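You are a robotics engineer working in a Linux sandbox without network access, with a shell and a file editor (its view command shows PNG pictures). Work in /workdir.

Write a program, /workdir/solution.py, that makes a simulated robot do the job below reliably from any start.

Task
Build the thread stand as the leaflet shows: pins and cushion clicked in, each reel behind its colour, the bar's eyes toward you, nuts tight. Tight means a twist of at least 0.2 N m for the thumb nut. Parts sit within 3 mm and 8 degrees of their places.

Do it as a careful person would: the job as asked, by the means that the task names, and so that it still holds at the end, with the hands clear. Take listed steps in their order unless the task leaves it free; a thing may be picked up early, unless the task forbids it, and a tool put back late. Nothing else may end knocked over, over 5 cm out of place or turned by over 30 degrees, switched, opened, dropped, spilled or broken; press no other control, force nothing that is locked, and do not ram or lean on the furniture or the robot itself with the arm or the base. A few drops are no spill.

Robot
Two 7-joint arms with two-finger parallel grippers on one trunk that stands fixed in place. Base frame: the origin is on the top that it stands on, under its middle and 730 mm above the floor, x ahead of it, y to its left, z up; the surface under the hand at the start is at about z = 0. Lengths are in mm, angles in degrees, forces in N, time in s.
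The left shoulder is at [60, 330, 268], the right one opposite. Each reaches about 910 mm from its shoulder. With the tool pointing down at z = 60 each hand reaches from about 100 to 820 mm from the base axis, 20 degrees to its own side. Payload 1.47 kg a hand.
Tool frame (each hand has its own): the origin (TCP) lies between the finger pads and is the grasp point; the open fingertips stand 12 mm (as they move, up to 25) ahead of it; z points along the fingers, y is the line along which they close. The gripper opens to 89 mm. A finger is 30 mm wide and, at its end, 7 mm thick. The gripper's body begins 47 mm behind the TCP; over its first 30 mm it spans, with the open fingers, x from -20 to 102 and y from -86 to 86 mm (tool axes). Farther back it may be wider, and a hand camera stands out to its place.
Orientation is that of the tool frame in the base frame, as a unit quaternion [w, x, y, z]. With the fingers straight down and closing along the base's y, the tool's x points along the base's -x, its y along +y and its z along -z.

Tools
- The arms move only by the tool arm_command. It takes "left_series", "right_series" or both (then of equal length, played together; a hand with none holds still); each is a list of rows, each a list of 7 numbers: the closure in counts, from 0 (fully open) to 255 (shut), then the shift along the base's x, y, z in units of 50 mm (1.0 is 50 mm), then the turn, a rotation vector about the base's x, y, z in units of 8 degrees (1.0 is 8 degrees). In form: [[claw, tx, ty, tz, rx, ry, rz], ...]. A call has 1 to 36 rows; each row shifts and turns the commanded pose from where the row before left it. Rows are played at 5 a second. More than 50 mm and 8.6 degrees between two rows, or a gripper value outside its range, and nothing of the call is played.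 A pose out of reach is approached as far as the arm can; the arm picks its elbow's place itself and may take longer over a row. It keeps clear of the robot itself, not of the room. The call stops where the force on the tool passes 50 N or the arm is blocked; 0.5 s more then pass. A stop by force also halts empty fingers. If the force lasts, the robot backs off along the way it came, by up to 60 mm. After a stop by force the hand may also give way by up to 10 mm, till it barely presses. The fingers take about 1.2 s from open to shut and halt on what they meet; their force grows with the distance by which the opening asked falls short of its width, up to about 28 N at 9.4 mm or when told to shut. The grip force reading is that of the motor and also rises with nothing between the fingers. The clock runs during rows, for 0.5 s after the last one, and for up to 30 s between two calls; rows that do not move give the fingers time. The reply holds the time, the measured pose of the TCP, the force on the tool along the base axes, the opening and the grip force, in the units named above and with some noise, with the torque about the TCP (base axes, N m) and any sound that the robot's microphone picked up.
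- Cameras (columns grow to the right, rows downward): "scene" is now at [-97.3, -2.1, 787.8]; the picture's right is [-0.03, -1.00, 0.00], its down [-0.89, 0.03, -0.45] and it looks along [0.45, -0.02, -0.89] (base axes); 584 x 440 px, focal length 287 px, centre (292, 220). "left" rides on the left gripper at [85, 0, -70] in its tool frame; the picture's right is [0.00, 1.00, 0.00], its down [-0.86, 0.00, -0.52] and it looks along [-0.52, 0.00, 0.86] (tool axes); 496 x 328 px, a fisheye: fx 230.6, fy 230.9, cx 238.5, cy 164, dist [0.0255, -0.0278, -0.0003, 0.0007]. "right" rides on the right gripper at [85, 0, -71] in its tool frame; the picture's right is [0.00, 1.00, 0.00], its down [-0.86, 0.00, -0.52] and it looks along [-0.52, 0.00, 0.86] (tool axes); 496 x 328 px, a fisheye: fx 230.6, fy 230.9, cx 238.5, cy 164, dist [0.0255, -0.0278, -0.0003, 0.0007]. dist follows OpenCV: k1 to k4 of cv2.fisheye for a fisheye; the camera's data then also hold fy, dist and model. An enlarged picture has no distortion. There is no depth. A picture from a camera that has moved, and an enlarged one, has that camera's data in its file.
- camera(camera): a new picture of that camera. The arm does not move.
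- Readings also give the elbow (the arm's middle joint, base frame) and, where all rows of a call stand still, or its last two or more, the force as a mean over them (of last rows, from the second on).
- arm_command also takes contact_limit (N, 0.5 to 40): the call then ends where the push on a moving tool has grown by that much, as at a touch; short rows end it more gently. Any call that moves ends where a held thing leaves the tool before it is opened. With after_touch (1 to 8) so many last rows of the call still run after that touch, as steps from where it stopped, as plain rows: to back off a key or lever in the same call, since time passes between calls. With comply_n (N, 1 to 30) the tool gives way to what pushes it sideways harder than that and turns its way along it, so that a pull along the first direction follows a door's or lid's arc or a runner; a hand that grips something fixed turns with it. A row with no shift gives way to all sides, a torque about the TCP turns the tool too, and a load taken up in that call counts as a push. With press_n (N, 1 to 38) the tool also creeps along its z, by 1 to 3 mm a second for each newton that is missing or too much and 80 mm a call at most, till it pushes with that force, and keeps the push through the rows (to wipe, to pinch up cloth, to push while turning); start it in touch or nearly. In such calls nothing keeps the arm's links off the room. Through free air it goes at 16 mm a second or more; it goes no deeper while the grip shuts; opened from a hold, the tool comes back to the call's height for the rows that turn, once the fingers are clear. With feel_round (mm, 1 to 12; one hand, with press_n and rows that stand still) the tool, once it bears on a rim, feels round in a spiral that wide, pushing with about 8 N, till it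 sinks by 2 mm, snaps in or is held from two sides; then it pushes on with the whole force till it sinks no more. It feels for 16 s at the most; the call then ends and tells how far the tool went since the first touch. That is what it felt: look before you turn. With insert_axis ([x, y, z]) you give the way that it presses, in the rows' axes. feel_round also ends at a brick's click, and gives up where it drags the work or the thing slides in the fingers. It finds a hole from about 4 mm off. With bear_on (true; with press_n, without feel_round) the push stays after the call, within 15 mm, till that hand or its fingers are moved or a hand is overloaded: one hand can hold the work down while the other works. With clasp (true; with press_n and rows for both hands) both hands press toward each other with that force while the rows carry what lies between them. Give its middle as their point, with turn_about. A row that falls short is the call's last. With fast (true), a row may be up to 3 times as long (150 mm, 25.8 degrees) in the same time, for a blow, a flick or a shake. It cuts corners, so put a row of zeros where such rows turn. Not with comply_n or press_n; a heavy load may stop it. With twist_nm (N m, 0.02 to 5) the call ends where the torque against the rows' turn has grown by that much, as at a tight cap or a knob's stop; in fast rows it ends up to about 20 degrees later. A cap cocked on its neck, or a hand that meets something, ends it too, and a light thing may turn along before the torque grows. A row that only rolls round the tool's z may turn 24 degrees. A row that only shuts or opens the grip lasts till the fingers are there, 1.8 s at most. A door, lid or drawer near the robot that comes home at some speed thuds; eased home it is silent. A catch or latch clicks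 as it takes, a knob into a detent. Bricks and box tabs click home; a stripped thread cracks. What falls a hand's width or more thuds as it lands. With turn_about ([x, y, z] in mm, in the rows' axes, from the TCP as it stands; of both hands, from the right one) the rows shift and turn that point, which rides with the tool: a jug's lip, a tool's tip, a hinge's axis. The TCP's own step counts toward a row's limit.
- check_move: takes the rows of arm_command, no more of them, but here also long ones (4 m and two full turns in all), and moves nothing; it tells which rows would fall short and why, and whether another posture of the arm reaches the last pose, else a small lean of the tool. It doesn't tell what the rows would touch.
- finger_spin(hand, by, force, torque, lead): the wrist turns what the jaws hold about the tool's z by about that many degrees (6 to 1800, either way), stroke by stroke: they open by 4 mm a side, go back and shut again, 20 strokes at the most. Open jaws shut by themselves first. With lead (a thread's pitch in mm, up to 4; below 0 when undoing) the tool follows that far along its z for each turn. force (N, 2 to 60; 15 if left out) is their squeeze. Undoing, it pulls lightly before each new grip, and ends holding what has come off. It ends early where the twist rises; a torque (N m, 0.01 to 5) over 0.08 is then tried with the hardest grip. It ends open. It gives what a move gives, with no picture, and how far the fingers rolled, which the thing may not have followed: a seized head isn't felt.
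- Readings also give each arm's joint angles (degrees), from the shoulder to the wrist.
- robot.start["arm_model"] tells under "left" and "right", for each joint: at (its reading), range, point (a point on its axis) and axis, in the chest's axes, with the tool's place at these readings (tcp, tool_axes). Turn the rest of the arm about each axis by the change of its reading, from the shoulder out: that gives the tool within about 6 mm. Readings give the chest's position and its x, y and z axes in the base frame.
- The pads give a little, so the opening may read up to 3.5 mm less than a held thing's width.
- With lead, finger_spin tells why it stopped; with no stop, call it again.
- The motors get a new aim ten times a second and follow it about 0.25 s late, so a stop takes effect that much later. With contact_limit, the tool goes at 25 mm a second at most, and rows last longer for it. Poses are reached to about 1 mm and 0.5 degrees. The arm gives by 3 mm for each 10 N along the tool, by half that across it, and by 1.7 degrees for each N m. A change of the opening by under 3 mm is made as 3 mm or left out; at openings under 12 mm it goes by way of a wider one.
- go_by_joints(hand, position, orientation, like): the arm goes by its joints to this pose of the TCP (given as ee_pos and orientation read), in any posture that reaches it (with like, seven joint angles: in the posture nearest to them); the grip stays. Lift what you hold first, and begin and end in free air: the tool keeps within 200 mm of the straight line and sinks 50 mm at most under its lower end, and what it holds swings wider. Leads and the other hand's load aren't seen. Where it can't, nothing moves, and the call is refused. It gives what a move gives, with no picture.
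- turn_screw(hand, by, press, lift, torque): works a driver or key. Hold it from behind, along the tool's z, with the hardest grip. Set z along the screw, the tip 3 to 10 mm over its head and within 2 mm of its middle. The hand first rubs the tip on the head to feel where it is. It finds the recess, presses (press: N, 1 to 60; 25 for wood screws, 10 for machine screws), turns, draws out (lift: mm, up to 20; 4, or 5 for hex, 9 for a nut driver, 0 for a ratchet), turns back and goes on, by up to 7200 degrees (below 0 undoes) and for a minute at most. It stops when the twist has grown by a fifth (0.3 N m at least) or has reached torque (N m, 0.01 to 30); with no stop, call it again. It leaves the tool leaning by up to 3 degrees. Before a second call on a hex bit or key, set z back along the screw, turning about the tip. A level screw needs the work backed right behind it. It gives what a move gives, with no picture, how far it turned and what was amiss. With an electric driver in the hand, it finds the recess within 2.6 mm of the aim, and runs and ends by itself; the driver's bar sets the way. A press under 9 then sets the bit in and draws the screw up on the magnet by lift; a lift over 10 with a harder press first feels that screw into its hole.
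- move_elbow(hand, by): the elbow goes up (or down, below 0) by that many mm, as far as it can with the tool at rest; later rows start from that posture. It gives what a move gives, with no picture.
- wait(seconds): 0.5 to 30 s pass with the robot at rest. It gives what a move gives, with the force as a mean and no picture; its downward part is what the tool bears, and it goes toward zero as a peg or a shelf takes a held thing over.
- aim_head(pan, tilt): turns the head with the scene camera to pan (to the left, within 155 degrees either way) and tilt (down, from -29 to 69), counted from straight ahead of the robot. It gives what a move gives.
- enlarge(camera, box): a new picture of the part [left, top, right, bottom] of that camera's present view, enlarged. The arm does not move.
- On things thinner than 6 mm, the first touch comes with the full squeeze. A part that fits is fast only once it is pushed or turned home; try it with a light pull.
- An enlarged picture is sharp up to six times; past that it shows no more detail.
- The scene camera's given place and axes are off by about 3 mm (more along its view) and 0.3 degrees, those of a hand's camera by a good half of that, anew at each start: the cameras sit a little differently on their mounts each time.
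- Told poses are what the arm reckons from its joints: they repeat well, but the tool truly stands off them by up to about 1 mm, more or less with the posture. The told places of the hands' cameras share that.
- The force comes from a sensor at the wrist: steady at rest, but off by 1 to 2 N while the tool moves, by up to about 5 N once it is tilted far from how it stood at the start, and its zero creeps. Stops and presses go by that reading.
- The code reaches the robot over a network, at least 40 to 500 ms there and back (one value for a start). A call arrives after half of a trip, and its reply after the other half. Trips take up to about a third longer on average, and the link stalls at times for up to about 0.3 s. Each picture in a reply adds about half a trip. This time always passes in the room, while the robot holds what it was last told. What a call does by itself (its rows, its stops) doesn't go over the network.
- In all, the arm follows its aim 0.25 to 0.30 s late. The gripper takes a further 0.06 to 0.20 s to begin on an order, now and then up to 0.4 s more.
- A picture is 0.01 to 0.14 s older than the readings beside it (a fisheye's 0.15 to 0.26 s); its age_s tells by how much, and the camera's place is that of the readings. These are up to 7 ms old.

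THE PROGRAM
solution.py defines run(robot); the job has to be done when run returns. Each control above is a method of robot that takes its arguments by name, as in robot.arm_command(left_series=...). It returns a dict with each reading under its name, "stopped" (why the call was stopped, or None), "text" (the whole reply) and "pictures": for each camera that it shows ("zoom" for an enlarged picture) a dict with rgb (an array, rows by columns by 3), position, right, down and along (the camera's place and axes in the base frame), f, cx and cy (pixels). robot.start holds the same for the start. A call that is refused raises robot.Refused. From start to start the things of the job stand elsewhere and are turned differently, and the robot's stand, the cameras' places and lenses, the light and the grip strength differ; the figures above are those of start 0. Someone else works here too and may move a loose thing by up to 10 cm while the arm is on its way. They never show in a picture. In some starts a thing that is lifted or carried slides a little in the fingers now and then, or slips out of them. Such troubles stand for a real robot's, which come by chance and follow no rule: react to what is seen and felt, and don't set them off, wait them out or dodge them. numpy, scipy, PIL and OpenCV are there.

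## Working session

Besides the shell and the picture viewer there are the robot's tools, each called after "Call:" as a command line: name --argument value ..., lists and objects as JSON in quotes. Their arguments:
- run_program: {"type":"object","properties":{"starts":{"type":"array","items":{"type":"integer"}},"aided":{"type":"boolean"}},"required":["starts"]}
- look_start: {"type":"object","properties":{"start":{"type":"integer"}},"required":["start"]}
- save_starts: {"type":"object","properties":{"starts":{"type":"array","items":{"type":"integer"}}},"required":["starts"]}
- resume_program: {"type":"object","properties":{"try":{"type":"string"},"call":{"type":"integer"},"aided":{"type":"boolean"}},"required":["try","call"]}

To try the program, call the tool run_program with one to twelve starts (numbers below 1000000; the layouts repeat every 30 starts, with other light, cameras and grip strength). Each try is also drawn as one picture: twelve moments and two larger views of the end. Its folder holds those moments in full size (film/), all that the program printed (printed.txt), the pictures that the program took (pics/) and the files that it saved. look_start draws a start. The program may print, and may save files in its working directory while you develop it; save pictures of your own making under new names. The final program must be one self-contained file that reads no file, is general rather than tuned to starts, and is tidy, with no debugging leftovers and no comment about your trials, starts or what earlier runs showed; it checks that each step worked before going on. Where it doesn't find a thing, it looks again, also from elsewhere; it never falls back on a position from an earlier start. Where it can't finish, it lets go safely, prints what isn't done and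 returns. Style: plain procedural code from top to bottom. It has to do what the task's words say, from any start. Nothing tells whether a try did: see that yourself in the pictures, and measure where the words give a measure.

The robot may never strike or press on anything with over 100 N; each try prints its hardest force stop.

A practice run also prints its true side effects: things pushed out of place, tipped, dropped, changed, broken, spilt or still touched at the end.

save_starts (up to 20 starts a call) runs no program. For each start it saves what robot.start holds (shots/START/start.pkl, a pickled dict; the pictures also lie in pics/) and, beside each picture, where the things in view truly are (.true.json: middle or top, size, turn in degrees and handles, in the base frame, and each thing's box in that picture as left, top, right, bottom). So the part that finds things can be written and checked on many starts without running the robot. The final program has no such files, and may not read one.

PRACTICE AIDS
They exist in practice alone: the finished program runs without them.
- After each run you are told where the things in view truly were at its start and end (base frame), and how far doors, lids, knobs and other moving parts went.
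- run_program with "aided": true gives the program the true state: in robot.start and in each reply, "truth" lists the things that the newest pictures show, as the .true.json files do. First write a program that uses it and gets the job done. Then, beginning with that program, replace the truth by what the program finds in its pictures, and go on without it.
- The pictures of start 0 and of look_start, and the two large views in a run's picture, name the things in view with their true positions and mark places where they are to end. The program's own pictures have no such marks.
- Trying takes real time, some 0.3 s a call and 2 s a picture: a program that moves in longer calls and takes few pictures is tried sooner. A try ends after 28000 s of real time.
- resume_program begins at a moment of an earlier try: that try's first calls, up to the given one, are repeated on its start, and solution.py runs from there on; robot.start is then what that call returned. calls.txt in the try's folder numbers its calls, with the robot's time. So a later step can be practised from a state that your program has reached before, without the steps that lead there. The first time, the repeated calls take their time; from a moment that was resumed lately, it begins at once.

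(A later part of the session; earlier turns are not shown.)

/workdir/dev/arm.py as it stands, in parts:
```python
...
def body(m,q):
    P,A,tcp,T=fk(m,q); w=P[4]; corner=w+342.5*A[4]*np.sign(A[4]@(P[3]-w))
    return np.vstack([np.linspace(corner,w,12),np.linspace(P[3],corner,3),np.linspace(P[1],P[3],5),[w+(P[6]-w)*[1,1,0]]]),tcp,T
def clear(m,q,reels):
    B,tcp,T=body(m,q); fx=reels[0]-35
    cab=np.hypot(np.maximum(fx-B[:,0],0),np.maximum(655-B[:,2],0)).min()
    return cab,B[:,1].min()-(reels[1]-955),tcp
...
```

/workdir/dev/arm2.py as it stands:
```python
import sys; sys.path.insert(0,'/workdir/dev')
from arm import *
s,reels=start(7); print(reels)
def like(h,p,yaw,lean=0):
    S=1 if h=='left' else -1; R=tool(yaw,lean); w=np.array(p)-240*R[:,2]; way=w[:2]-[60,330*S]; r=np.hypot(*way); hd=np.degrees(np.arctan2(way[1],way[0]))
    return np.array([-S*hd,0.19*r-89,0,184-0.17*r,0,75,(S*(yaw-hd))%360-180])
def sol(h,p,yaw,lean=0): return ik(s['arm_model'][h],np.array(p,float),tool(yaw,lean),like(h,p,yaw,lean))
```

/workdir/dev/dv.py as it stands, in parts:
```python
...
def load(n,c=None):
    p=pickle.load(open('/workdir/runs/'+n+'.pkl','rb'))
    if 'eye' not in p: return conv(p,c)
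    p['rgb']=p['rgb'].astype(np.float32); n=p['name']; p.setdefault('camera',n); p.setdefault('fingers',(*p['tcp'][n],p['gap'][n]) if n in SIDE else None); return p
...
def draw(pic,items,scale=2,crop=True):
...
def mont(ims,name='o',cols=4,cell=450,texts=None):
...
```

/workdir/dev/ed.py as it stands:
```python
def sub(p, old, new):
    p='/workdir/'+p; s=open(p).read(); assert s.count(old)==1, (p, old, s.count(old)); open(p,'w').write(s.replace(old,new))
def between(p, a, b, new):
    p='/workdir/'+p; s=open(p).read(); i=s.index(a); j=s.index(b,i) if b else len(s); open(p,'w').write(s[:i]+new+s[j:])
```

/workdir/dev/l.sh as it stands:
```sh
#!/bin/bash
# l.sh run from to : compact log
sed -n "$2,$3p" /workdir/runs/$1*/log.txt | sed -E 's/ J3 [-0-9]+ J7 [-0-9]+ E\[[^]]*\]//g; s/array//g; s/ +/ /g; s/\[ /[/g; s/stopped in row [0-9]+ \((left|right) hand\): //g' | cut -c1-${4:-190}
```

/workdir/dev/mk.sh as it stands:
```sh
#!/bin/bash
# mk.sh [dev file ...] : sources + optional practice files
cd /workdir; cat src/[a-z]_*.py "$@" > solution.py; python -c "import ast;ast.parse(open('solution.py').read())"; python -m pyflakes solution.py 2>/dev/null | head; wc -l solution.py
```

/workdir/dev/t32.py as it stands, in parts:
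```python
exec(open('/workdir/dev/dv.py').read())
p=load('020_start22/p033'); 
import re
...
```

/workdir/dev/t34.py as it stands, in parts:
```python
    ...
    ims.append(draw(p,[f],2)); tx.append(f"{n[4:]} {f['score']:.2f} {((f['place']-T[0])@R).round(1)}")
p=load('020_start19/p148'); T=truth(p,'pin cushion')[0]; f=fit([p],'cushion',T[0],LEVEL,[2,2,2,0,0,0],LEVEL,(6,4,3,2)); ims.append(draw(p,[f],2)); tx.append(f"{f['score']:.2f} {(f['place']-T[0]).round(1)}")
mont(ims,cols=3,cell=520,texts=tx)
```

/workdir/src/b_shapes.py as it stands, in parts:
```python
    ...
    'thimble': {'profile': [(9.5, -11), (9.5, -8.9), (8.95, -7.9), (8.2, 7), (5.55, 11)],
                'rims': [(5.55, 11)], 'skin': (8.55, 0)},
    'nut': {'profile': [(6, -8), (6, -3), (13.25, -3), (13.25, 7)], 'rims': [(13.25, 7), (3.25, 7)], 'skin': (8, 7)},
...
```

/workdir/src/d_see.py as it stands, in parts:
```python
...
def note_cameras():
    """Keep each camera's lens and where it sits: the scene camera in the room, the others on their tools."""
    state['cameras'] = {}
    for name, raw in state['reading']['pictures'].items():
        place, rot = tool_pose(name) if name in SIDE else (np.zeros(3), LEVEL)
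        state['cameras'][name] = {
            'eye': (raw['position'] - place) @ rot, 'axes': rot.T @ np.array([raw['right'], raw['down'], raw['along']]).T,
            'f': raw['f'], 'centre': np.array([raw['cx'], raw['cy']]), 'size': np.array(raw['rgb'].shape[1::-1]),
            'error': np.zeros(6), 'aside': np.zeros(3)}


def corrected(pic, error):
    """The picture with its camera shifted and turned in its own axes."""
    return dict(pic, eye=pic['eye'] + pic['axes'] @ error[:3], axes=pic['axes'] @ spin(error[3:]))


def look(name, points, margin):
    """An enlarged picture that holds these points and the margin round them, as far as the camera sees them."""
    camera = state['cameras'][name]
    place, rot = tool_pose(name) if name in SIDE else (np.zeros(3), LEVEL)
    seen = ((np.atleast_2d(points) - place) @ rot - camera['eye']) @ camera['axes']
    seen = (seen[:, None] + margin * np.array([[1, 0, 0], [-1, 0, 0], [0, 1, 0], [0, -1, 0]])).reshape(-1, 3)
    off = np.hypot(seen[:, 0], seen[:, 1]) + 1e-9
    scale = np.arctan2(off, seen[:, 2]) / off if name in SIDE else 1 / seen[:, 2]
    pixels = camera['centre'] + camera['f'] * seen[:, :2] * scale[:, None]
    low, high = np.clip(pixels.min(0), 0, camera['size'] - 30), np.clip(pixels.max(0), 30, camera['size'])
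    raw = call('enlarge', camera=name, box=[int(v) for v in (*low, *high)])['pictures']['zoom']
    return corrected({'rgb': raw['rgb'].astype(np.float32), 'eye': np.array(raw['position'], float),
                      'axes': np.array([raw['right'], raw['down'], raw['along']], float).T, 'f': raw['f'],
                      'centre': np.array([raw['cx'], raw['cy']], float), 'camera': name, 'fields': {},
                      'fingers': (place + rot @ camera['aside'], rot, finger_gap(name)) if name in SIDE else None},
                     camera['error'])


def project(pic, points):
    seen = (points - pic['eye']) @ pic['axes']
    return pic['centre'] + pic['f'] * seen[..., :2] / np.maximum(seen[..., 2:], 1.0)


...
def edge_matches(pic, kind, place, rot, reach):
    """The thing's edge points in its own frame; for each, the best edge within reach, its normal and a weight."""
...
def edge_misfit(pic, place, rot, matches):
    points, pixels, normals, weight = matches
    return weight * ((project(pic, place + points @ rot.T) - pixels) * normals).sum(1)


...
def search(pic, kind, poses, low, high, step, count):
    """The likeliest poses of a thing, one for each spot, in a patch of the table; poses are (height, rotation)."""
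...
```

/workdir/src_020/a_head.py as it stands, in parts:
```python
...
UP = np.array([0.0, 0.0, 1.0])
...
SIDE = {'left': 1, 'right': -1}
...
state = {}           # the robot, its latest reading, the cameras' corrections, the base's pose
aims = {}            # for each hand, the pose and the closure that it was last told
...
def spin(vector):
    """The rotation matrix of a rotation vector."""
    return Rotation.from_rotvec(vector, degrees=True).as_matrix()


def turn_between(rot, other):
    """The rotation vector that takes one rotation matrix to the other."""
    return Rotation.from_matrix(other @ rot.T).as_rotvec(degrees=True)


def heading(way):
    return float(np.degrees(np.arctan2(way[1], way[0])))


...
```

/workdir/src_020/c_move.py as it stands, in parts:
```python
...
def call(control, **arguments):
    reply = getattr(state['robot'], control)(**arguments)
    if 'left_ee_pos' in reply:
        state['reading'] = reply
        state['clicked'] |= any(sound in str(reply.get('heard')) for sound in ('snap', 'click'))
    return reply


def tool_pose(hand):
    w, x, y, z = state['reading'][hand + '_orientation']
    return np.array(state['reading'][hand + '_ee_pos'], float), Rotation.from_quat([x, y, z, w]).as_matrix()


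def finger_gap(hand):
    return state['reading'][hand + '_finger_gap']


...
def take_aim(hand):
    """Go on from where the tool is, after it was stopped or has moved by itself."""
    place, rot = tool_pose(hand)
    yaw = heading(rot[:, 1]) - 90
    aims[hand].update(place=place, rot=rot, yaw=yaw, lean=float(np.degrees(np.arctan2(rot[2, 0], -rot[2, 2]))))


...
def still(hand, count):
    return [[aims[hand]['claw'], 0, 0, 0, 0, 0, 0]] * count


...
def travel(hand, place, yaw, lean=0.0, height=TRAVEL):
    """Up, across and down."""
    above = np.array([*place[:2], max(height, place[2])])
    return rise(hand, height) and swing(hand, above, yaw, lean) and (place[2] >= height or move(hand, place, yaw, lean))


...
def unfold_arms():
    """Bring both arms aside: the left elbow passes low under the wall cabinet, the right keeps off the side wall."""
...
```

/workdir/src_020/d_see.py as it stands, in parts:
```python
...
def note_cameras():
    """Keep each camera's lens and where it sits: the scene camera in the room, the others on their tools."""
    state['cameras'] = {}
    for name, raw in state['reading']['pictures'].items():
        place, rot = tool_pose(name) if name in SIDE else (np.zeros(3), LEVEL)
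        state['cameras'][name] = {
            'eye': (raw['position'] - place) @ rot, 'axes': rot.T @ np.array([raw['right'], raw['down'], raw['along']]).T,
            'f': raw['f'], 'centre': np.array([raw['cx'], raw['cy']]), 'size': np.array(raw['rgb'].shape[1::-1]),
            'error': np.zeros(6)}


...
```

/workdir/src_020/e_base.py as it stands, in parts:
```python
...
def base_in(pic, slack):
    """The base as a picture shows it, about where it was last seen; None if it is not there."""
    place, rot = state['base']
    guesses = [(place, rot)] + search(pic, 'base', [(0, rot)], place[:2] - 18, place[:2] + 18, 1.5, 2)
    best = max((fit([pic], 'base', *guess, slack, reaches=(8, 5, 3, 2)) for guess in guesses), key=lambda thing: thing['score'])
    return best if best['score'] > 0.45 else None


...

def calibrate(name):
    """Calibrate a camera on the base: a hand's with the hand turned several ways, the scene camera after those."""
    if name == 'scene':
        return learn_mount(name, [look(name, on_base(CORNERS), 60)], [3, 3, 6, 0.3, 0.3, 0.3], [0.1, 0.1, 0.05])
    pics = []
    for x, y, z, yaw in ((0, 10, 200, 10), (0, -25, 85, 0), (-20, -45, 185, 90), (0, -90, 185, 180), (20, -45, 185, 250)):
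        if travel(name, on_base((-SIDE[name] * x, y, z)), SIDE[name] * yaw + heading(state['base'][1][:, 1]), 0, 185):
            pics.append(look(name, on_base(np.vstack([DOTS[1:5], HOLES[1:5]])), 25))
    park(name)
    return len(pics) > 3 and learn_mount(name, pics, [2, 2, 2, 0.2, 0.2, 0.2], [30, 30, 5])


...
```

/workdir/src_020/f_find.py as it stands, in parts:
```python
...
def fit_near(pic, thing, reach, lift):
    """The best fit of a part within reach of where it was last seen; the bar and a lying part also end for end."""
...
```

```bash
cd /workdir; cat > dev/t38.py <<'E'
exec(open('/workdir/dev/dv.py').read())
for i in list(range(31,41))+[49,50,51,56,57,58]:
    p=load(f'020_start16/p{i:03d}'); tcp,R,g=p['fingers']; A=R.T@p['axes']
    print(i,(p['eye']-tcp)@R, 'eye',p['eye'],'tcp',tcp, Rotation.from_matrix(R).as_rotvec(degrees=True).round(1))
E
python dev/t38.py; dev/l.sh 020_start16 122 150 150 | grep -v "held\|base_in"; ls runs/020_start16/pics | head -5; cat runs/020_start16/pics/$(ls runs/020_start16/pics | grep json | sed -n 40p) | head -c 900
```

```text
31 [ 85.78   1.36 -66.57] eye [ 369.95 -215.7   194.24] tcp [ 299.5 -265.1  128. ] [171.2  55.6  -0.4]
32 [ 85.51   1.75 -66.6 ] eye [381.63 189.99 151.15] tcp [337.1 116.2  85.4] [155.6  89.8  -0.7]
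33 [ 85.6   1.7 -66.9] eye [381.63 190.09 151.45] tcp [337.1 116.2  85.4] [155.6  89.8  -0.7]
34 [ 85.44   2.3  -66.9 ] eye [313.04 197.7  150.05] tcp [337.5 115.2  83.9] [105.6 145.2  -0.4]
35 [ 85.41   2.39 -66.8 ] eye [313.14 197.7  149.95] tcp [337.5 115.2  83.9] [105.6 145.2  -0.4]
36 [ 84.94   1.57 -66.25] eye [258.14 144.62 152.15] tcp [338.8 117.2  86.2] [ 27.9 177.6   0.2]
37 [ 84.87   1.7  -66.45] eye [258.24 144.72 152.35] tcp [338.8 117.2  86.2] [ 27.9 177.6   0.2]
38 [ 85.39   0.44 -66.31] eye [370.95  39.78 152.64] tcp [336.5 118.4  86.9] [-150.7   97.7    0.4]
39 [ 85.34   0.31 -66.41] eye [371.05  39.89 152.74] tcp [336.5 118.4  86.9] [-150.7   97.7    0.4]
 77 129.3 arm rise<travel | r [300.8 -265.6 205.3] d[0. -0.2 0.3] y-144 g6.1 F[0. 0.2 -0.6] 
 78 131.6 go_ travel<bring<place_part | r [336.8 116.9 204.6] d[36. 382.3 -0.4] y-120 g6.1 F[-0.4 -0.1 -0.8] 
 79 133.2 arm travel<bring | r [337.1 116.2 85.4] d[-0. -0.5 0.1] y-120 g6.1 F[-0.2 -0.2 -0.1] 
 80 133.2 enl measure_base<bring right p032 
 82 135.6 arm rise<travel | r [337. 116.3 205.2] d[-0.1 -0.4 0.2] y-120 g6.1 F[-0.1 0.1 -0.5] 
 83 137.3 go_ travel<bring<place_part | r [339. 115.9 204.8] d[1.9 -0.8 -0.2] y-72 g6.1 F[-0.3 0. -0.2] 
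 84 139.2 arm travel<bring | r [337.5 115.2 83.9] d[-1. -0.6 -0.5] y-72 g6.1 F[-0.1 0. -0.6] 
 85 139.2 enl measure_base<bring right p034 
 87 142.0 arm rise<travel | r [338.2 116.1 204.9] d[-0.3 0.3 -0.1] y-72 g6.1 F[-0.4 0.3 -0.3] 
 88 143.9 go_ travel<bring<place_part | r [338.9 116.7 205.1] d[0.4 0.9 0.1] y-18 g6.1 F[-0.2 -0.1 -0.4] 
 89 145.6 arm travel<bring | r [338.8 117.2 86.2] d[-0.3 0.2 0.3] y-18 g6.1 F[0. 0. -0.4] 
 90 145.6 enl measure_base<bring right p036 
 92 148.1 arm rise<travel | r [339.1 117.6 205.3] d[0. 0.6 0.3] y-18 g6.1 F[-0.3 0. -0.3] 
 93 153.3 go_ travel<bring<place_part | r [337.7 117.3 204.7] d[-1.4 0.3 -0.3] y114 g6.1 F[-0.1 0.1 -0.4] 
 94 155.0 arm travel<bring | r [336.5 118.4 86.9] d[-1. 0.5 0.1] y114 g6.1 F[-0.1 0. -0.3] 
 95 155.0 enl measure_base<bring right p038 
 97 157.4 arm rise<travel | r [337. 118.2 205. ] d[-0.5 0.3 0. ] y114 g5.6 F[-0.2 0.3 -0.3] 
000_left.json
000_left.png
000_right.json
000_right.png
000_scene.json
{"position": [257.9, 143.4, 156.7], "right": [0.3053, 0.9523, 0.0024], "down": [0.8125, -0.2618, 0.5208], "along": [0.4966, -0.157, -0.8537], "f": 291.7, "cx": 458.9, "cy": 213.4, "age_s": 0.198}Traceback (most recent call last):
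  File "/workdir/dev/t38.py", line 3, in <module>
    p=load(f'020_start16/p{i:03d}'); tcp,R,g=p['fingers']; A=R.T@p['axes']
                                     ^^^^^^^
TypeError: cannot unpack non-iterable NoneType object
```

```bash
cd /workdir; cat > dev/e20.py <<'E'

def run(robot):
    np.set_printoptions(precision=2, suppress=True, linewidth=200)
    state.update(robot=robot, reading=robot.start, clicked=False)
    for hand in SIDE:
        aims[hand] = {'claw': 0.0}; take_aim(hand)
    note_cameras(); unfold_arms()
    cam = state['cameras']['right']
    def from_pic(raw):
        A = np.array([raw['right'], raw['down'], raw['along']], float).T
        return raw['position'], A
    for k, (x, y, yaw) in enumerate([(330, 110, -120), (330, 110, -72), (330, 110, 114), (300, -100, 170)]):
        travel('right', np.array([x, y, 150.]), yaw)
        out = []
        for step in range(4):
            p, R = tool_pose('right')
            r = robot.enlarge(camera='right', box=[200, 140, 280, 220]); raw = r['pictures']['zoom']
            e = np.array(raw['position'], float)
            out.append(f"read {p - aims['right']['place']} rot {turn_between(aims['right']['rot'], R)} eye-> {e - R @ cam['eye'] - aims['right']['place']}")
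            if k == 0 and step == 0: print(list(r.keys()), state['reading']['right_orientation'])
            if step == 0: call('wait', seconds=0.5)
            if step == 1: call('wait', seconds=2)
            if step == 2: call('arm_command', right_series=still('right', 2))
        print('\n'.join(out)); print()
E
dev/mk.sh dev/e20.py
```

```text
1141 solution.py
```

Call:
run_program --starts '[16]' --aided true

```text
start 16: the program ran to its end; ended at 52 s after 43 calls; force stops 0; side effects: none; picture: runs/021_start16/film.png
truly, at the start (base frame, mm): thread stand base middle [352.0, 6.0, 64.0], turned -98.0 degrees; cotton reel middle [375.0, 223.0, 30.0], turned 0.0 degrees; cotton reel middle [315.0, 287.0, 30.0], turned 0.0 degrees; cotton reel middle [435.0, 223.0, 30.0], turned 0.0 degrees; cotton reel middle [315.0, 223.0, 30.0], turned 0.0 degrees; cotton reel middle [435.0, 287.0, 30.0], turned 0.0 degrees; cotton reel middle [375.0, 287.0, 30.0], turned 0.0 degrees; thimble middle [392.0, -391.0, 11.0], turned 108.0 degrees; guide bar middle [405.0, -220.0, 20.0], turned 0.0 degrees; reel pin middle [300.0, -265.0, 45.0], turned 0.0 degrees; reel pin middle [300.0, -310.0, 45.0], turned 0.0 degrees; reel pin middle [335.0, -265.0, 45.0], turned 0.0 degrees; reel pin middle [335.0, -310.0, 45.0], turned 0.0 degrees; reel pin middle [370.0, -265.0, 45.0], turned 0.0 degrees; reel pin middle [370.0, -310.0, 45.0], turned 0.0 degrees; pin cushion middle [419.0, -288.0, 30.0], turned 0.0 degrees
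truly, at the end (base frame, mm): thread stand base middle [352.0, 6.0, 64.0], turned -98.0 degrees; cotton reel middle [375.0, 223.0, 30.0], turned 0.0 degrees; cotton reel middle [315.0, 287.0, 30.0], turned 0.0 degrees; cotton reel middle [435.0, 223.0, 30.0], turned 0.0 degrees; cotton reel middle [315.0, 223.0, 30.0], turned 0.0 degrees; cotton reel middle [435.0, 287.0, 30.0], turned 0.0 degrees; cotton reel middle [375.0, 287.0, 30.0], turned 0.0 degrees; thimble middle [392.0, -391.0, 11.0], turned 108.0 degrees; guide bar middle [405.0, -220.0, 20.0], turned 0.0 degrees; reel pin middle [300.0, -265.0, 45.0], turned 0.0 degrees; reel pin middle [300.0, -310.0, 45.0], turned 0.0 degrees; reel pin middle [335.0, -265.0, 45.0], turned 0.0 degrees; reel pin middle [335.0, -310.0, 45.0], turned 0.0 degrees; reel pin middle [370.0, -265.0, 45.0], turned 0.0 degrees; reel pin middle [370.0, -310.0, 45.0], turned 0.0 degrees; pin cushion middle [419.0, -288.0, 30.0], turned 0.0 degrees
['stopped', 'text', '6.02 times; it has an f, cx and cy of its own', 'truth', 'pictures'] [0.0, 0.865, 0.502, -0.001]
read [-0.2 -0.4 -0.5] rot [-0.06  0.1   0.26] eye-> [-0.04  0.17 -0.55]
read [-0.1 -0.5 -0.5] rot [-0.06  0.1   0.26] eye-> [-0.04  0.17 -0.55]
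read [-0.2 -0.4 -0.5] rot [-0.06  0.1   0.26] eye-> [-0.04  0.17 -0.55]
read [-0.1 -0.5 -0.5] rot [-0.06  0.1   0.26] eye-> [-0.04  0.17 -0.55]

read [-0.4  0.2  0.4] rot [ 0.    0.   -0.34] eye-> [-0.52  0.56  0.1 ]
read [-0.4  0.2  0.5] rot [ 0.    0.   -0.34] eye-> [-0.52  0.56  0.2 ]
read [-0.4  0.2  0.5] rot [ 0.    0.   -0.34] eye-> [-0.52  0.56  0.2 ]
read [-0.4  0.2  0.5] rot [ 0.    0.   -0.34] eye-> [-0.52  0.56  0.2 ]

read [-0.9  0.2  0.1] rot [-0.12 -0.19  0.24] eye-> [-0.03 -0.05  0.22]
read [-0.9  0.2  0.2] rot [-0.12 -0.19  0.24] eye-> [ 0.07 -0.05  0.22]
read [-0.9  0.2  0.2] rot [-0.12 -0.19  0.24] eye-> [ 0.07 -0.05  0.22]
read [-0.9  0.2  0.2] rot [-0.12 -0.19  0.24] eye-> [ 0.07 -0.05  0.22]

read [ 0.2  0.4 -0.6] rot [ 0.25  0.21 -0.33] eye-> [ 0.99  0.87 -0.63]
read [ 0.2  0.3 -0.5] rot [ 0.24  0.09 -0.33] eye-> [ 1.13  0.85 -0.7 ]
read [ 0.2  0.3 -0.5] rot [ 0.24  0.09 -0.33] eye-> [ 1.13  0.85 -0.7 ]
read [ 0.2  0.3 -0.5] rot [ 0.24  0.09 -0.33] eye-> [ 1.13  0.85 -0.7 ]
```

```bash
cd /workdir; cat > dev/t39.py <<'E'
exec(open('/workdir/dev/dv.py').read())
for run in ('020_start16','020_start19','020_start22','020_start24'):
  L=open(f'/workdir/runs/{run}/log.txt').read().split('\n')
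  ids=[l.split()[-1] for l in L if ' enl ' in l and ('measure_base' in l and 'table' not in l or 'calibrate' in l) and ' right ' in l]
  pics=[load(f'{run}/{i}') for i in ids][:16]
  raw=[]
  for p in pics:
    e=p['error']; A=p['axes']@spin(e[3:]).T; raw.append(dict(p,axes=A,eye=p['eye']-A@e[:3]))
  lever=np.mean([(p['eye']-p['tcp']['right'][0])@p['axes'] for p in raw],0)
  mount=Rotation.from_matrix([p['tcp']['right'][1].T@p['axes'] for p in raw]).mean().as_matrix()
  state['base']=pics[-1]['base']; err=pics[-1]['error']
  F=[base_in(corrected(p,err),[3,3,1.5,0,0,1]) for p in raw]
  keep=[k for k,f in enumerate(F) if f]; 
  M={k:edge_matches(corrected(raw[k],err),'base',F[k]['place'],F[k]['rot'],2) for k in keep}
  for mode in ('picture','lever','reading'):
    def cam(p):
        tcp,R=p['tcp']['right']
        if mode=='lever': return dict(p,eye=tcp+p['axes']@lever)
        if mode=='reading': return dict(p,eye=tcp+R@mount@lever,axes=R@mount)
        return p
    place,rot=state['base']
    def mis(v): return np.concatenate([edge_misfit(corrected(cam(raw[k]),v[:6]),place+[v[6],v[7],-place[2]],spin(v[8]*UP)@rot,M[k]) for k in keep])
    v=least_squares(mis,np.r_[err,0,0,0]).x
    D=[least_squares(lambda d: edge_misfit(corrected(cam(raw[k]),v[:6]),place+[v[6],v[7],-place[2]]+d,spin(v[8]*UP)@rot,M[k]),np.zeros(3),loss='soft_l1').x for k in keep]
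    print(run,mode,len(keep),'rms px',np.sqrt((mis(v)**2).mean()).round(2),'scatter',np.std(D,0),'err',v[:6])
E
python dev/t39.py
```

```text
020_start16 picture 16 rms px 0.55 scatter [0.19 0.27 0.3 ] err [-0.11 -2.61  3.51  0.26  0.    0.  ]
020_start16 lever 16 rms px 0.46 scatter [0.11 0.19 0.39] err [-0.41 -2.69  3.68  0.23  0.02 -0.07]
020_start16 reading 16 rms px 0.49 scatter [0.15 0.22 0.35] err [-0.44 -2.54  3.66  0.24 -0.01  0.05]
020_start19 picture 16 rms px 0.63 scatter [0.3  0.36 0.32] err [-0.78 -0.52  0.91 -0.21  0.36  0.1 ]
020_start19 lever 16 rms px 0.61 scatter [0.23 0.36 0.32] err [-0.73 -0.32  0.95 -0.17  0.33  0.1 ]
020_start19 reading 16 rms px 0.58 scatter [0.25 0.33 0.24] err [-0.66 -0.32  0.79 -0.17  0.32  0.05]
020_start22 picture 14 rms px 0.38 scatter [0.14 0.11 0.16] err [ 0.65  0.56  1.88 -0.05  0.04 -0.01]
020_start22 lever 14 rms px 0.42 scatter [0.17 0.14 0.17] err [ 0.97  0.44  1.78 -0.06 -0.01 -0.01]
020_start22 reading 14 rms px 0.4 scatter [0.15 0.11 0.15] err [ 0.84  0.36  1.81 -0.08  0.01 -0.01]
020_start24 picture 16 rms px 0.55 scatter [0.23 0.22 0.32] err [ 0.12 -1.33 -1.21 -0.12 -0.09 -0.07]
020_start24 lever 16 rms px 0.59 scatter [0.21 0.28 0.3 ] err [ 0.36 -1.43 -1.3  -0.13 -0.15 -0.05]
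020_start24 reading 16 rms px 0.44 scatter [0.13 0.13 0.17] err [ 0.27 -1.39 -1.34 -0.11 -0.11 -0.04]
```

```bash
cd /workdir; cat > dev/t40.py <<'E'
exec(open('/workdir/dev/dv.py').read())
import re
g=lambda s,k: np.array(re.search(k+r'\[([^\]]*)\]',s).group(1).split(),float)
A=[];B=[];first=[];fin=[]
for d in glob.glob('/workdir/runs/020*'):
    L=[l for l in open(d+'/log.txt').read().split('\n') if not l.startswith('    ')]
    for i,l in enumerate(L):
        if ' arm settle' in l and 'settle' not in L[i-1] and ' d[' in L[i-1]: A.append(g(L[i-1],' d')); B.append(g(l,' d'))
        if ' arm bring' in l and 'touch' not in l:
            first.append(g(l,' d')); k=i
            while 'settle' in L[k+1]: k+=1
            fin.append(g(L[k],' d'))
A=np.array(A);B=np.array(B); print(len(A),A.std(0),B.std(0),[np.polyfit(A[:,k],B[:,k],1).round(2) for k in range(3)])
print(np.std(first,0),np.std(fin,0))
mx=0
for i in range(0,240):
    p=load(f'020_start24/p{i:03d}')
    if p['name']=='right':
        A=p['tcp']['right'][1].T@p['axes']@spin(p['error'][3:]).T
        if 'A0' not in dir(): A0=A
        mx=max(mx,np.linalg.norm(turn_between(A0,A)))
print(mx)
E
python dev/t40.py
```

```text
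112 [0.48 0.71 0.36] [0.4  0.43 0.33] [array([-0.06,  0.14]), array([0.03, 0.04]), array([-0.07, -0.  ])]
[0.45 0.71 0.42] [0.32 0.38 0.4 ]
0.5188552777871446
```

```bash
cd /workdir; python - <<'E'
import json,glob,numpy as np
for i in range(30):
    T=json.load(open(glob.glob(f'/workdir/shots/{i}/pics/*scene*.true.json')[0]))['things']
    g=lambda n:[t for t in T if n in t['name']]
    b=g('stand base'); r=np.mean([x['centre'] for x in g('cotton')],0)[:2].round(); th=g('thimble'); bar=g('guide bar')
    print(i,'base',b and (b[0]['centre'][:2],(b[0]['yaw']+90+180)%360-180),'reels',r,'bar',bar and (bar[0]['centre'][:2],bar[0]['yaw']),'th',th and (th[0]['centre'],th[0]['tilt']))
E
dev/l.sh 020_start7 1 30 260 | cut -c1-250
```

```text
0 base ([254.0, 7.0], 172.0) reels [272. 256.] bar ([305.0, -220.0], 0.0) th ([316.0, -376.0, 11.0], 0)
1 base ([305.0, 6.0], -109.0) reels [325. 205.] bar ([355.0, -270.0], 0.0) th ([429.0, -441.0, 11.0], 0)
2 base ([355.0, -73.0], -96.0) reels [375. 205.] bar ([405.0, -270.0], 0.0) th ([446.0, -450.0, 11.0], 0)
3 base ([353.0, 80.0], 79.0) reels [366. 308.] bar ([405.0, -170.0], 0.0) th ([383.0, -320.0, 11.0], 0)
4 base ([296.0, -31.0], -85.0) reels [325. 205.] bar ([355.0, -270.0], 0.0) th ([316.0, -418.0, 11.0], 0)
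5 base ([362.0, -4.0], -13.0) reels [375. 255.] bar ([405.0, -220.0], 0.0) th ([328.0, -397.0, 11.0], 0)
6 base ([332.0, -5.0], -84.0) reels [375. 255.] bar ([405.0, -220.0], 0.0) th ([485.0, -397.0, 11.0], 0)
7 base ([269.0, 9.0], 176.0) reels [275. 255.] bar ([305.0, -220.0], 0.0) th ([364.0, -340.0, 17.0], 0)
8 base ([338.0, -121.0], 90.0) reels [375. 205.] bar ([405.0, -270.0], 0.0) th ([472.0, -447.0, 11.0], 0)
9 base ([338.0, 119.0], 67.0) reels [375. 355.] bar ([405.0, -120.0], 0.0) th ([423.0, -296.0, 11.0], 0)
10 base ([328.0, -57.0], 74.0) reels [375. 255.] bar ([405.0, -220.0], 0.0) th ([317.0, -394.0, 11.0], 0)
11 base ([276.0, -11.0], -80.0) reels [325. 205.] bar ([355.0, -270.0], 0.0) th ([304.0, -438.0, 11.0], 0)
12 base ([356.0, 138.0], 68.0) reels [375. 355.] bar ([405.0, -120.0], 0.0) th ([450.0, -280.0, 9.0], 90)
13 base ([302.0, -38.0], -59.0) reels [325. 255.] bar ([355.0, -220.0], 0.0) th ([435.0, -402.0, 11.0], 0)
14 base ([248.0, 16.0], -110.0) reels [275. 255.] bar ([305.0, -220.0], 0.0) th ([337.0, -405.0, 11.0], 0)
15 base ([283.0, -3.0], -176.0) reels [275. 255.] bar ([305.0, -220.0], 0.0) th ([324.0, -401.0, 11.0], 0)
16 base ([352.0, 6.0], -8.0) reels [375. 255.] bar ([405.0, -220.0], 0.0) th ([392.0, -391.0, 11.0], 0)
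17 base ([330.0, 118.0], 108.0) reels [374. 349.] bar ([405.0, -120.0], 0.0) th ([475.0, -188.0, 17.0], 0)
18 base ([417.0, -3.0], -12.0) reels [375. 255.] bar ([405.0, -220.0], 0.0) th ([415.0, -368.0, 11.0], 0)
19 base ([315.0, -9.0], -101.0) reels [325. 205.] bar ([355.0, -270.0], 0.0) th ([339.0, -438.0, 9.0], 90)
20 base ([251.0, 23.0], -178.0) reels [276. 257.] bar ([305.0, -220.0], 0.0) th ([285.0, -396.0, 11.0], 0)
21 base ([334.0, -101.0], -107.0) reels [375. 205.] bar ([405.0, -270.0], 0.0) th ([371.0, -448.0, 11.0], 0)
22 base ([346.0, -6.0], -48.0) reels [375. 255.] bar ([411.0, -205.0], -10.0) th ([390.0, -388.0, 11.0], 0)
23 base ([288.0, -64.0], -148.0) reels [324. 208.] bar ([355.0, -270.0], 0.0) th ([271.0, -451.0, 11.0], 0)
24 base ([284.0, -83.0], 70.0) reels [325. 205.] bar ([355.0, -270.0], 0.0) th ([364.0, -432.0, 9.0], 90)
25 base ([336.0, -29.0], -63.0) reels [375. 255.] bar ([405.0, -220.0], 0.0) th ([369.0, -392.0, 11.0], 0)
26 base ([343.0, -3.0], -36.0) reels [375. 255.] bar ([405.0, -220.0], 0.0) th ([433.0, -377.0, 11.0], 0)
27 base ([315.0, -10.0], -69.0) reels [324. 202.] bar ([355.0, -270.0], 0.0) th ([426.0, -439.0, 11.0], 0)
28 base ([364.0, 155.0], 107.0) reels [375. 355.] bar ([405.0, -120.0], 0.0) th ([375.0, -291.0, 11.0], 0)
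29 base ([324.0, -62.0], -114.0) reels [377. 205.] bar ([405.0, -270.0], 0.0) th ([409.0, -418.0, 11.0], 0)
 1 1.7 mov unfold_arms | l [549.5 17.5 260.1] d[-0.2 0.2 0. ] y-0 g88.8 F[0. 0.3 -0.4] 
 2 2.9 arm unfold_arms | l [549.6 17.7 240.2] d[0.1 0.2 0.2] y0 g88.8 F[-0.3 0.1 -0.2] 
 3 7.3 arm unfold_arms | l [329.9 364.1 229.4] d[-0.1 -0.9 -0.6] y0 g88.8 F[0. -0.4 0. ] 
 4 11.5 go_ unfold_arms | l [330.1 365.3 230.1] d[0.1 0.3 0.1] y90 g88.8 F[0. 0.3 0. ] 
 5 17.1 go_ unfold_arms | r [330.1 -364.9 229.4] d[-66.3 -6.7 -99.1] y-90 g88.8 F[0.2 0.3 0.1] 
 6 17.1 enl table_pictures<face_base scene p000 
 7 17.1 enl table_pictures<face_base scene p001 
 8 17.1 enl table_pictures<face_base scene p002 
 find_base True [269.7 7.5 0. ] T [(([269., 9., 64.]), 86.0, 0)]
 9 22.1 arm set_gap<slide_base<face_base<prepare_base | l [330.2 365.2 230. ] d[0.1 -0.1 -0.1] y90 g45.6 F[0.2 0.1 0.1] | r [330.1 -365. 229.4] d[0. -0.1 0. ] y-90 g44.4 F[0.4 0.2 0.1] 
 10 25.4 go_ travel<slide_base | l [235.3 125.2 204.5] d[-94.8 -240.1 -25.6] y176 g45.6 F[0.5 0.2 -0.8] 
 11 26.6 arm travel | l [235.2 125. 167.3] d[-0.1 0. 0.3] y176 g45.6 F[-0.3 -0.4 0.2] 
 12 28.6 go_ travel<slide_base | r [220.1 -104.3 204.5] d[-110. 260.6 -24.9] y-4 g44.4 F[0.3 -0.1 -0.1] 
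 13 29.8 arm travel | r [219.9 -104.8 167.2] d[-0.3 -0.3 0.2] y-4 g44.4 F[0.1 0.1 0. ] 
 14 33.9 arm slide_base<face_base<prepare_base | l [234.7 125.2 92.7] d[-0.6 0.2 0.7] y176 g45.6 F[0.2 0.2 0. ] | r [220.2 -105. 92.3] d[0. -0.5 0.3] y-4 g44.4 F[0.2 0. -0.4] 
 15 35.9 arm set_gap<slide_base<face_base<prepare_base | l [234.6 126.2 92.5] d[-0.7 1.2 0.5] y176 g12.8 F[-0.2 3.1 0.6] | r [220.4 -103.6 92.7] d[0.2 0.9 0.7] y-4 g12.8 F[0.2 4.7 -0.2] 
 16 39.8 arm slide_base<face_base<prepare_base | l [341.8 105.4 92.3] d[-44.5 61.2 0.3] y125 g0.0 F[-0.1 0.4 -0.3] | r [151. -29.4 90.5] d[-5.4 -81.2 -1.5] y-56 g12.8 F[-0.1 -0.9 0.9] the held thing left the tool 
 17 41.6 arm set_gap<slide_base<face_base<prepare_base | l [340.6 105.4 92.2] d[-1.2 0. -0.1] y125 g44.8 F[-0.1 0.2 0. ] | r [151. -29.4 90.5] d[0. 0. 0.] y-56 g45.6 F[0.2 0. -0.1] 
 18 43.3 arm slide_base<face_base<prepare_base | l [341.1 105.3 205.2] d[-0.7 -0.1 0.2] y125 g44.8 F[0.1 0.1 0. ] | r [150.9 -29.3 205.3] d[-0.1 0.1 0.3] y-56 g45.6 F[-0.1 0.4 -0.3] 
 19 45.5 go_ travel<park<table_pictures | l [329.6 365.1 229.9] d[-12.2 259.7 24.9] y90 g44.8 F[0.2 0. 0.3] 
 20 47.5 go_ travel<park<table_pictures | r [329.7 -365.7 229.7] d[178.7 -336.3 24.7] y-90 g45.6 F[0.1 0.5 0. ] 
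 21 47.5 enl table_pictures<face_base scene p003 
 22 47.5 enl table_pictures<face_base scene p004 
 23 47.5 enl table_pictures<face_base scene p005 
 find_base True [264.5 17.8 -0.1] T [(([264., 20., 64.]), 46.0, 0)]
 24 52.2 arm set_gap<slide_base<face_base<prepare_base | l [329.7 365. 229.8] d[0.1 -0.1 -0.1] y90 g44.8 F[0. 0. 0.2] | r [329.9 -365.2 229.8] d[0.2 0.5 0.1] y-90 g45.6 F[0.1 0.3 -0.1] 
 25 54.9 go_ travel<slide_base | l [313.3 130.1 205.1] d[-16.3 -235. -24.8] y136 g44.8 F[-0.2 -0.4 0. ] 
 26 56.1 arm travel | l [314.1 130.4 167. ] d[0.4 0.5 0.1] y136 g44.8 F[0. 0.2 -0.1] 
 27 58.3 go_ travel<slide_base | r [154.2 -36.3 204.9] d[-175.5 329.4 -24.8] y-44 g45.6 F[0.4 0.4 0. ] 
 28 59.6 arm travel | r [155. -36.8 167.1] d[0.3 -0.5 0.2] y-44 g45.6 F[0. 0.4 0.1] 
```

```bash
cd /workdir; cat > dev/t41.py <<'E'
exec(open('/workdir/dev/arm2.py').read())
m=s['arm_model']['right']
for z in (92,205):
  print('z',z,' y:',list(range(-340,161,50)))
  for x in (240,280,320,350,380,420):
    print(x,np.array([clear(m,sol('right',(x,y,z),-150),reels)[0] for y in range(-340,161,50)]))
q=sol('right',(388,-3,205),-150); B,tcp,T=body(m,q); print(q); print(B[[0,5,11,12,14,15,19]])
for lean in (10,20):
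  print('lean',lean,[np.array([clear(m,sol('right',(x,0,z),0,-lean),reels)[0] for x in (350,380)]) for z in (92,170,205)],[np.array([clear(m,sol('right',(x,0,z),0,lean),reels)[0] for x in (350,380)]) for z in (92,170,205)])
E
python dev/t41.py; grep -h "blocked\|leant\|hardest" runs/020_start7/log.txt | sed -E 's/ +/ /g' | cut -c1-330 | head -3
```

```text
[275. 255.]
z 92  y: [-340, -290, -240, -190, -140, -90, -40, 10, 60, 110, 160]
240 [305. 300. 277. 241. 204. 175. 154. 140. 133. 130. 133.]
280 [252. 248. 230. 204. 177. 154. 138. 125. 119. 118. 122.]
320 [202. 199. 187. 168. 150. 132. 119. 110. 105. 107. 115.]
350 [169. 167. 157. 145. 129. 116. 105.  98.  97. 101. 112.]
380 [141. 139. 132. 122. 111. 101.  92.  88.  90.  97. 112.]
420 [108. 107. 103.  96.  88.  82.  78.  80.  86.  98. 117.]
z 205  y: [-340, -290, -240, -190, -140, -90, -40, 10, 60, 110, 160]
240 [203. 203. 203. 203. 199. 183. 166. 152. 141. 134. 132.]
280 [203. 203. 200. 191. 178. 163. 148. 135. 126. 121. 119.]
320 [184. 183. 178. 169. 156. 143. 130. 119. 111. 108. 109.]
350 [166. 165. 160. 151. 140. 128. 116. 107. 101.  99. 103.]
380 [146. 145. 141. 133. 123. 113. 104.  96.  92.  93.  99.]
420 [121. 120. 117. 110. 102.  94.  88.  83.  83.  86.  98.]
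[ 45.   0.  -0. 121.  -0.  59.  15.]
[[ 126. -264.  627.]
 [ 221. -170.  548.]
 [ 334.  -57.  452.]
 [  98. -292.  561.]
 [ 126. -264.  627.]
 [  60. -330.  268.]
 [  98. -292.  561.]]
lean 10 [array([109.,  99.]), array([126., 114.]), array([126., 113.])] [array([86., 79.]), array([95., 85.]), array([92., 83.])]
lean 20 [array([115., 105.]), array([138., 125.]), array([141., 128.])] [array([76., 76.]), array([81., 74.]), array([79., 72.])]
 42 87.2 go_ travel<slide_base | r [414.9 -24.8 230. ] d[ 85.1 340.2 -0.3] y-76 g45.6 F[-0.5 -1.3 -0.4] J3 8 J7 -61 E[ 99 -295 561] stopped (right hand): the arm was blocked ['the right forearm leant on something, up to 82 N']
 43 87.8 arm slide_base<face_base<prepare_base | l [144.4 23.4 166.2] d[ 0.1 0.6 -38.8] y108 g45.2 F[-0.1 0.1 0.1] J3 2 J7 2 E[ 34 405 555] | r [411.1 -17.5 228.9] d[-3.8 7.3 23.9] y-76 g45.6 F[-0.2 0.1 -0.1] J3 8 J7 -60 E[ 101 -293 560] stopped in row 1 (right hand): the arm was blocked ['the right forearm leant on something, u
 53 104.1 go_ travel<slide_base | r [407.6 -23.3 218.7] d[ 78.1 341.8 -11.7] y-77 g45.6 F[-0.1 0.3 0.2] J3 9 J7 -60 E[ 99 -294 561] stopped (right hand): the arm was blocked ['the right forearm leant on something, up to 76 N']
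```

```bash
cd /workdir; n=$(grep -n "enl measure_held right p127" runs/020_start16/log.txt | cut -d: -f1); dev/l.sh 020_start16 $n $((n+24)) 250 | grep -v "base_in\|enl "; echo ...; n=$(grep -n "enl measure_held right p155" runs/020_start16/log.txt | cut -d: -f1); dev/l.sh 020_start16 $n $((n+40)) 250 | grep -v "base_in\|enl " | head -28; grep -h "passed" runs/020_start24/log.txt | sed -E 's/ +/ /g' | cut -c1-300
```

```text
 held True pin off [-2. 1.3 3.6] tilt -0.2 lean -0.3 sc 0.57 Toff [-1.2 0. 3.2] Ttilt 0
296 566.8 arm bring<place_part | r [330.3 73.3 65.1] d[0.3 0.2 3.5] y0 g6.1 F[-0.5 -0.2 0.7] touch 
297 567.8 arm insert | r [330.6 73.5 65. ] d[0.6 0.4 21.4] y0 g6.1 F[-0.4 -0.1 0.3] touch 
298 574.0 arm feel_in<insert<place_part | r [333.5 73.9 54.8] d[2.9 0.4 -10.2] y0 g6.1 F[-0.4 -0.1 0.4] it sank and bears again, or is held from two sides ['the right tool went since the first touch: [2.5, 0.5, -10.0]']
 held True pin off [-4.3 1.7 3.4] tilt -4.8 lean -0.5 sc 0.63 Toff [-1.5 0.1 1.8] Ttilt 2
 insert False pin short 9.4 click False
300 576.6 arm rise<travel | r [333.8 74.1 205.1] d[0.3 0.2 0.1] y0 g6.1 F[-0.4 0.3 -0.8] 
301 579.4 go_ travel<put_back | r [334. -311.6 204.9] d[0.5 -385.5 -0.1] y-150 g6.1 F[-0.3 -0.1 -0.7] 
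302 581.1 arm travel | r [334.4 -310.2 88.8] d[0. 0.8 0.6] y-150 g6.1 F[-0.2 0. -0.7] 
303 583.3 arm put_back<place_part | r [334.6 -310.6 58.2] d[0.2 0.4 12. ] y-150 g6.1 F[-0.2 0.1 -0.6] touch 
304 585.0 arm set_gap<put_back<place_part | r [334.6 -310.6 58.2] d[0. 0. 0.] y-150 g16.8 F[-0.4 0.2 -0.3] 
305 586.8 arm rise<travel | r [334.8 -310.1 205.1] d[0.2 0.5 0.1] y-150 g16.8 F[-0.2 0. -0.3] 
306 589.1 go_ travel<park<table_pictures | r [330.6 -365.4 229.8] d[-4. -54.8 24.8] y-90 g16.8 F[-0.1 0.1 -0.2] 
 find_base True [353. 6.4 0. ] T [(([352., 6., 64.]), -98.0, 0)]
 near bar [406.5 -215.5 20. ] tilt 0.0 yaw 0.5 sc 0.64 s [0.34, 0.62] was [406.5 -215.5 20. ] 0.58 T (([404., -221., 20.]), 0.0, 0)
 near reel [374.7 288. 29. ] tilt 0.0 yaw 0.0 sc 0.72 s [0.15, 0.19] was [374.4 287.8 29. ] 0.70 T (([375., 287., 30.]), 0.0, 0)
...
 held True pin off [-5.9 1.3 6.9] tilt -0.1 lean -0.1 sc 0.58 Toff [-1.2 0.4 4.3] Ttilt 0
351 684.7 arm bring<place_part | r [326.2 73.5 66.3] d[0.3 -0. 1.7] y-6 g6.1 F[0. 0.4 -0.2] touch 
352 685.7 arm insert | r [326.2 73.3 66.3] d[0.3 -0.2 19.7] y-6 g6.1 F[0. -0.1 0.7] touch 
353 702.9 arm feel_in<insert<place_part | r [328.5 73.6 65.4] d[2.3 0.3 -0.9] y-6 g6.1 F[-0.1 -0.2 6.6] ['the right tool went since the first touch: [1.6, -0.9, -0.6]']
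 held True pin off [-5.5 1.6 5.4] tilt -1.0 lean -0.1 sc 0.61 Toff [-1.4 0.5 4.4] Ttilt 2
 insert False pin short 18.0 click False
355 705.2 arm rise<travel | r [327.4 72.3 201.4] d[-1.1 -1.3 -3.6] y-6 g6.1 F[-0.2 0.3 -0.5] 
356 710.2 go_ travel<bring<place_part | r [337.4 72.2 205.1] d[8.9 -1.4 0.1] y138 g6.1 F[-0.2 0.3 -0.4] 
357 711.9 arm travel<bring | r [337.5 71.7 86.8] d[0.2 -0.1 -0.2] y138 g6.1 F[-0.2 0.3 -0.6] 
 held True pin off [-4.2 2.2 4.9] tilt -2.4 lean -1.0 sc 0.64 Toff [-1.2 -0.6 3.8] Ttilt 1
360 714.6 arm bring<place_part | r [336.9 71.2 64.5] d[0.6 -1.5 3.8] y138 g6.1 F[0. 0.2 -0.5] touch 
361 716.0 arm insert | r [336.9 72.5 56.9] d[0.6 -0.2 14.2] y138 g6.1 F[-0.1 0.1 0.1] touch 
362 723.4 arm feel_in<insert<place_part | r [332.7 73.6 48.6] d[-4.2 1.1 -8.3] y138 g6.1 F[0.6 0.8 2.6] it sank and bears again, or is held from two sides ['the right tool went since the first touch: [-4.8, -0.1, -8.4]']
 held True pin off [-12.6 2.6 4.3] tilt 14.0 lean -2.9 sc 0.61 Toff [-1.3 -0.7 3.7] Ttilt 1
 insert True pin short 3.0 click False
364 725.6 arm set_gap<finish_seat<place_part | r [332.9 73.6 48.8] d[0.2 0. 0.2] y138 g16.8 F[0.6 0.9 2.8] 
365 727.1 arm rise<finish_seat | r [332.6 73. 123.6] d[-0.1 -0.6 -0.1] y138 g16.8 F[0. 0.1 -0.6] 
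366 728.3 arm press_home<finish_seat | r [331. 74.5 116.2] d[-0.4 0.5 -0.5] y138 g16.8 F[-0.3 0.1 -0.3] 
367 730.0 arm set_gap<press_home<finish_seat<place_part | r [331. 74.5 116.2] d[-0.4 0.5 -0.5] y138 g0.0 F[-0.1 0.1 -0.3] 
368 731.4 arm press_home<finish_seat | r [332. 74.3 106.2] d[0.6 0.3 5.5] y138 g0.0 F[-0.4 0. 0.4] touch 
369 733.7 arm press_home<finish_seat<place_part | r [337. 79.1 104.7] d[5. 4.8 -1.5] y138 g0.0 F[-1. -6. 29.5] 
370 734.9 arm press_home<finish_seat | r [327. 69.8 105.2] d[-4.4 -4.2 -17.5] y138 g0.0 F[0. 0.3 3.3] 
371 736.6 arm set_gap<press_home<finish_seat<place_part | r [326.5 69.7 105.7] d[-0.5 -0.1 0.5] y138 g16.8 F[-0.1 0.2 4.3] 
372 738.3 arm rise<travel | r [325.7 69.1 203.1] d[-1.3 -0.7 -1.9] y138 g16.8 F[-0.1 0.1 -0.4] 
373 742.8 go_ travel<park<table_pictures | r [330.5 -364.6 230. ] d[3.5 -434.4 25. ] y-90 g16.8 F[-0.2 0.3 -0.5] 
 find_base True [353. 6.5 0. ] T [(([352., 6., 64.]), -98.0, 0)]
 near bar [406.4 -215.6 20. ] tilt 0.0 yaw 0.5 sc 0.63 s [0.35, 0.62] was [406.5 -215.5 20. ] 0.58 T (([404., -221., 20.]), 0.0, 0)
 near reel [374.7 288. 29. ] tilt 0.0 yaw 0.0 sc 0.71 s [0.13, 0.19] was [374.4 287.9 29. ] 0.71 T (([375., 287., 30.]), 0.0, 0)
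208 404.3 arm travel<look_closely | r [ 583.5 -149.3 143.6] d[ 1.2 3.9 31.8] y92 g16.4 F[-2. -0.9 0. ] J3 -10 J7 102 E[ 196 -270 526] stopped in row 4 (right hand): the force on the tool passed its limit at 50 N (the readings are from after the stop) 
```

```bash
cd /workdir; python - <<'E'
exec(open('dev/ed.py').read())
sub('src/d_see.py',"""            'error': np.zeros(6), 'aside': np.zeros(3)}""","""            'error': np.zeros(6)}""")
between('src/d_see.py',"    return corrected({'rgb'","def project(","""    return corrected({'rgb': raw['rgb'].astype(np.float32), 'eye': place + rot @ camera['eye'], 'axes': rot @ camera['axes'],
                      'f': raw['f'], 'centre': np.array([raw['cx'], raw['cy']], float), 'camera': name, 'fields': {},
                      'fingers': (place, rot, finger_gap(name)) if name in SIDE else None}, camera['error'])


""")
sub('src/b_shapes.py',"""'rims': [(5.55, 11)], 'skin': (8.55, 0)}""","""'rims': [(5.55, 11), (9.5, -11), (7.4, -11)], 'skin': (8.55, 0)}""")
E
cat > dev/t42.py <<'E'
exec(open('/workdir/dev/dv.py').read())
import re
ims=[];tx=[]
def show(n,place,yaw,lift=3):
    p=load(n); th={'kind':'thimble','place':np.array(place,float),'rot':spin(yaw*UP)@spin([0,90,0])}
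    f=fit_near(p,th,8,lift); ims.append(draw(p,[f],4)); tx.append(f"{n[4:]} {f['score']:.2f} {f['place'].round(1)} {heading(f['rot'][:,2]):.0f}")
show('020_start24/p151',[369,-508,13],13,0); show('020_start24/p165',[364,-432,9],-89); show('020_start24/p144',[364,-432,9],-89)
L=open('/workdir/runs/020_start19/log.txt').read().split('\n')
for i,l in enumerate(L):
    if l.startswith('    near thimble') and 'tilt 90' in l and float(l.split(' sc ')[1][:4])>0.55:
        pl=[float(v) for v in re.search(r'\[([^\]]*)\]',l).group(1).split()]; show('020_start19/'+L[i-1].split()[-1],pl,float(l.split('yaw ')[1].split()[0])); print(l[:170])
mont(ims[:8],cols=4,cell=400,texts=tx)
E
python dev/t42.py
```

```text
    near thimble [410.2 508.   13. ] tilt 90.0 yaw -21.5 sc 0.77 l [0.11, 0.18] was [410.  509.2  13. ] 0.69 T (array([ 339., -438.,    9.]), -173.0, 90)
    near thimble [ 333.9 -436.    13. ] tilt 90.0 yaw -85.2 sc 0.60 s [0.05, 0.28] was [ 335.7 -435.9   13. ] 0.63 T (array([ 339., -438.,    9.]), -173.0, 90)
```

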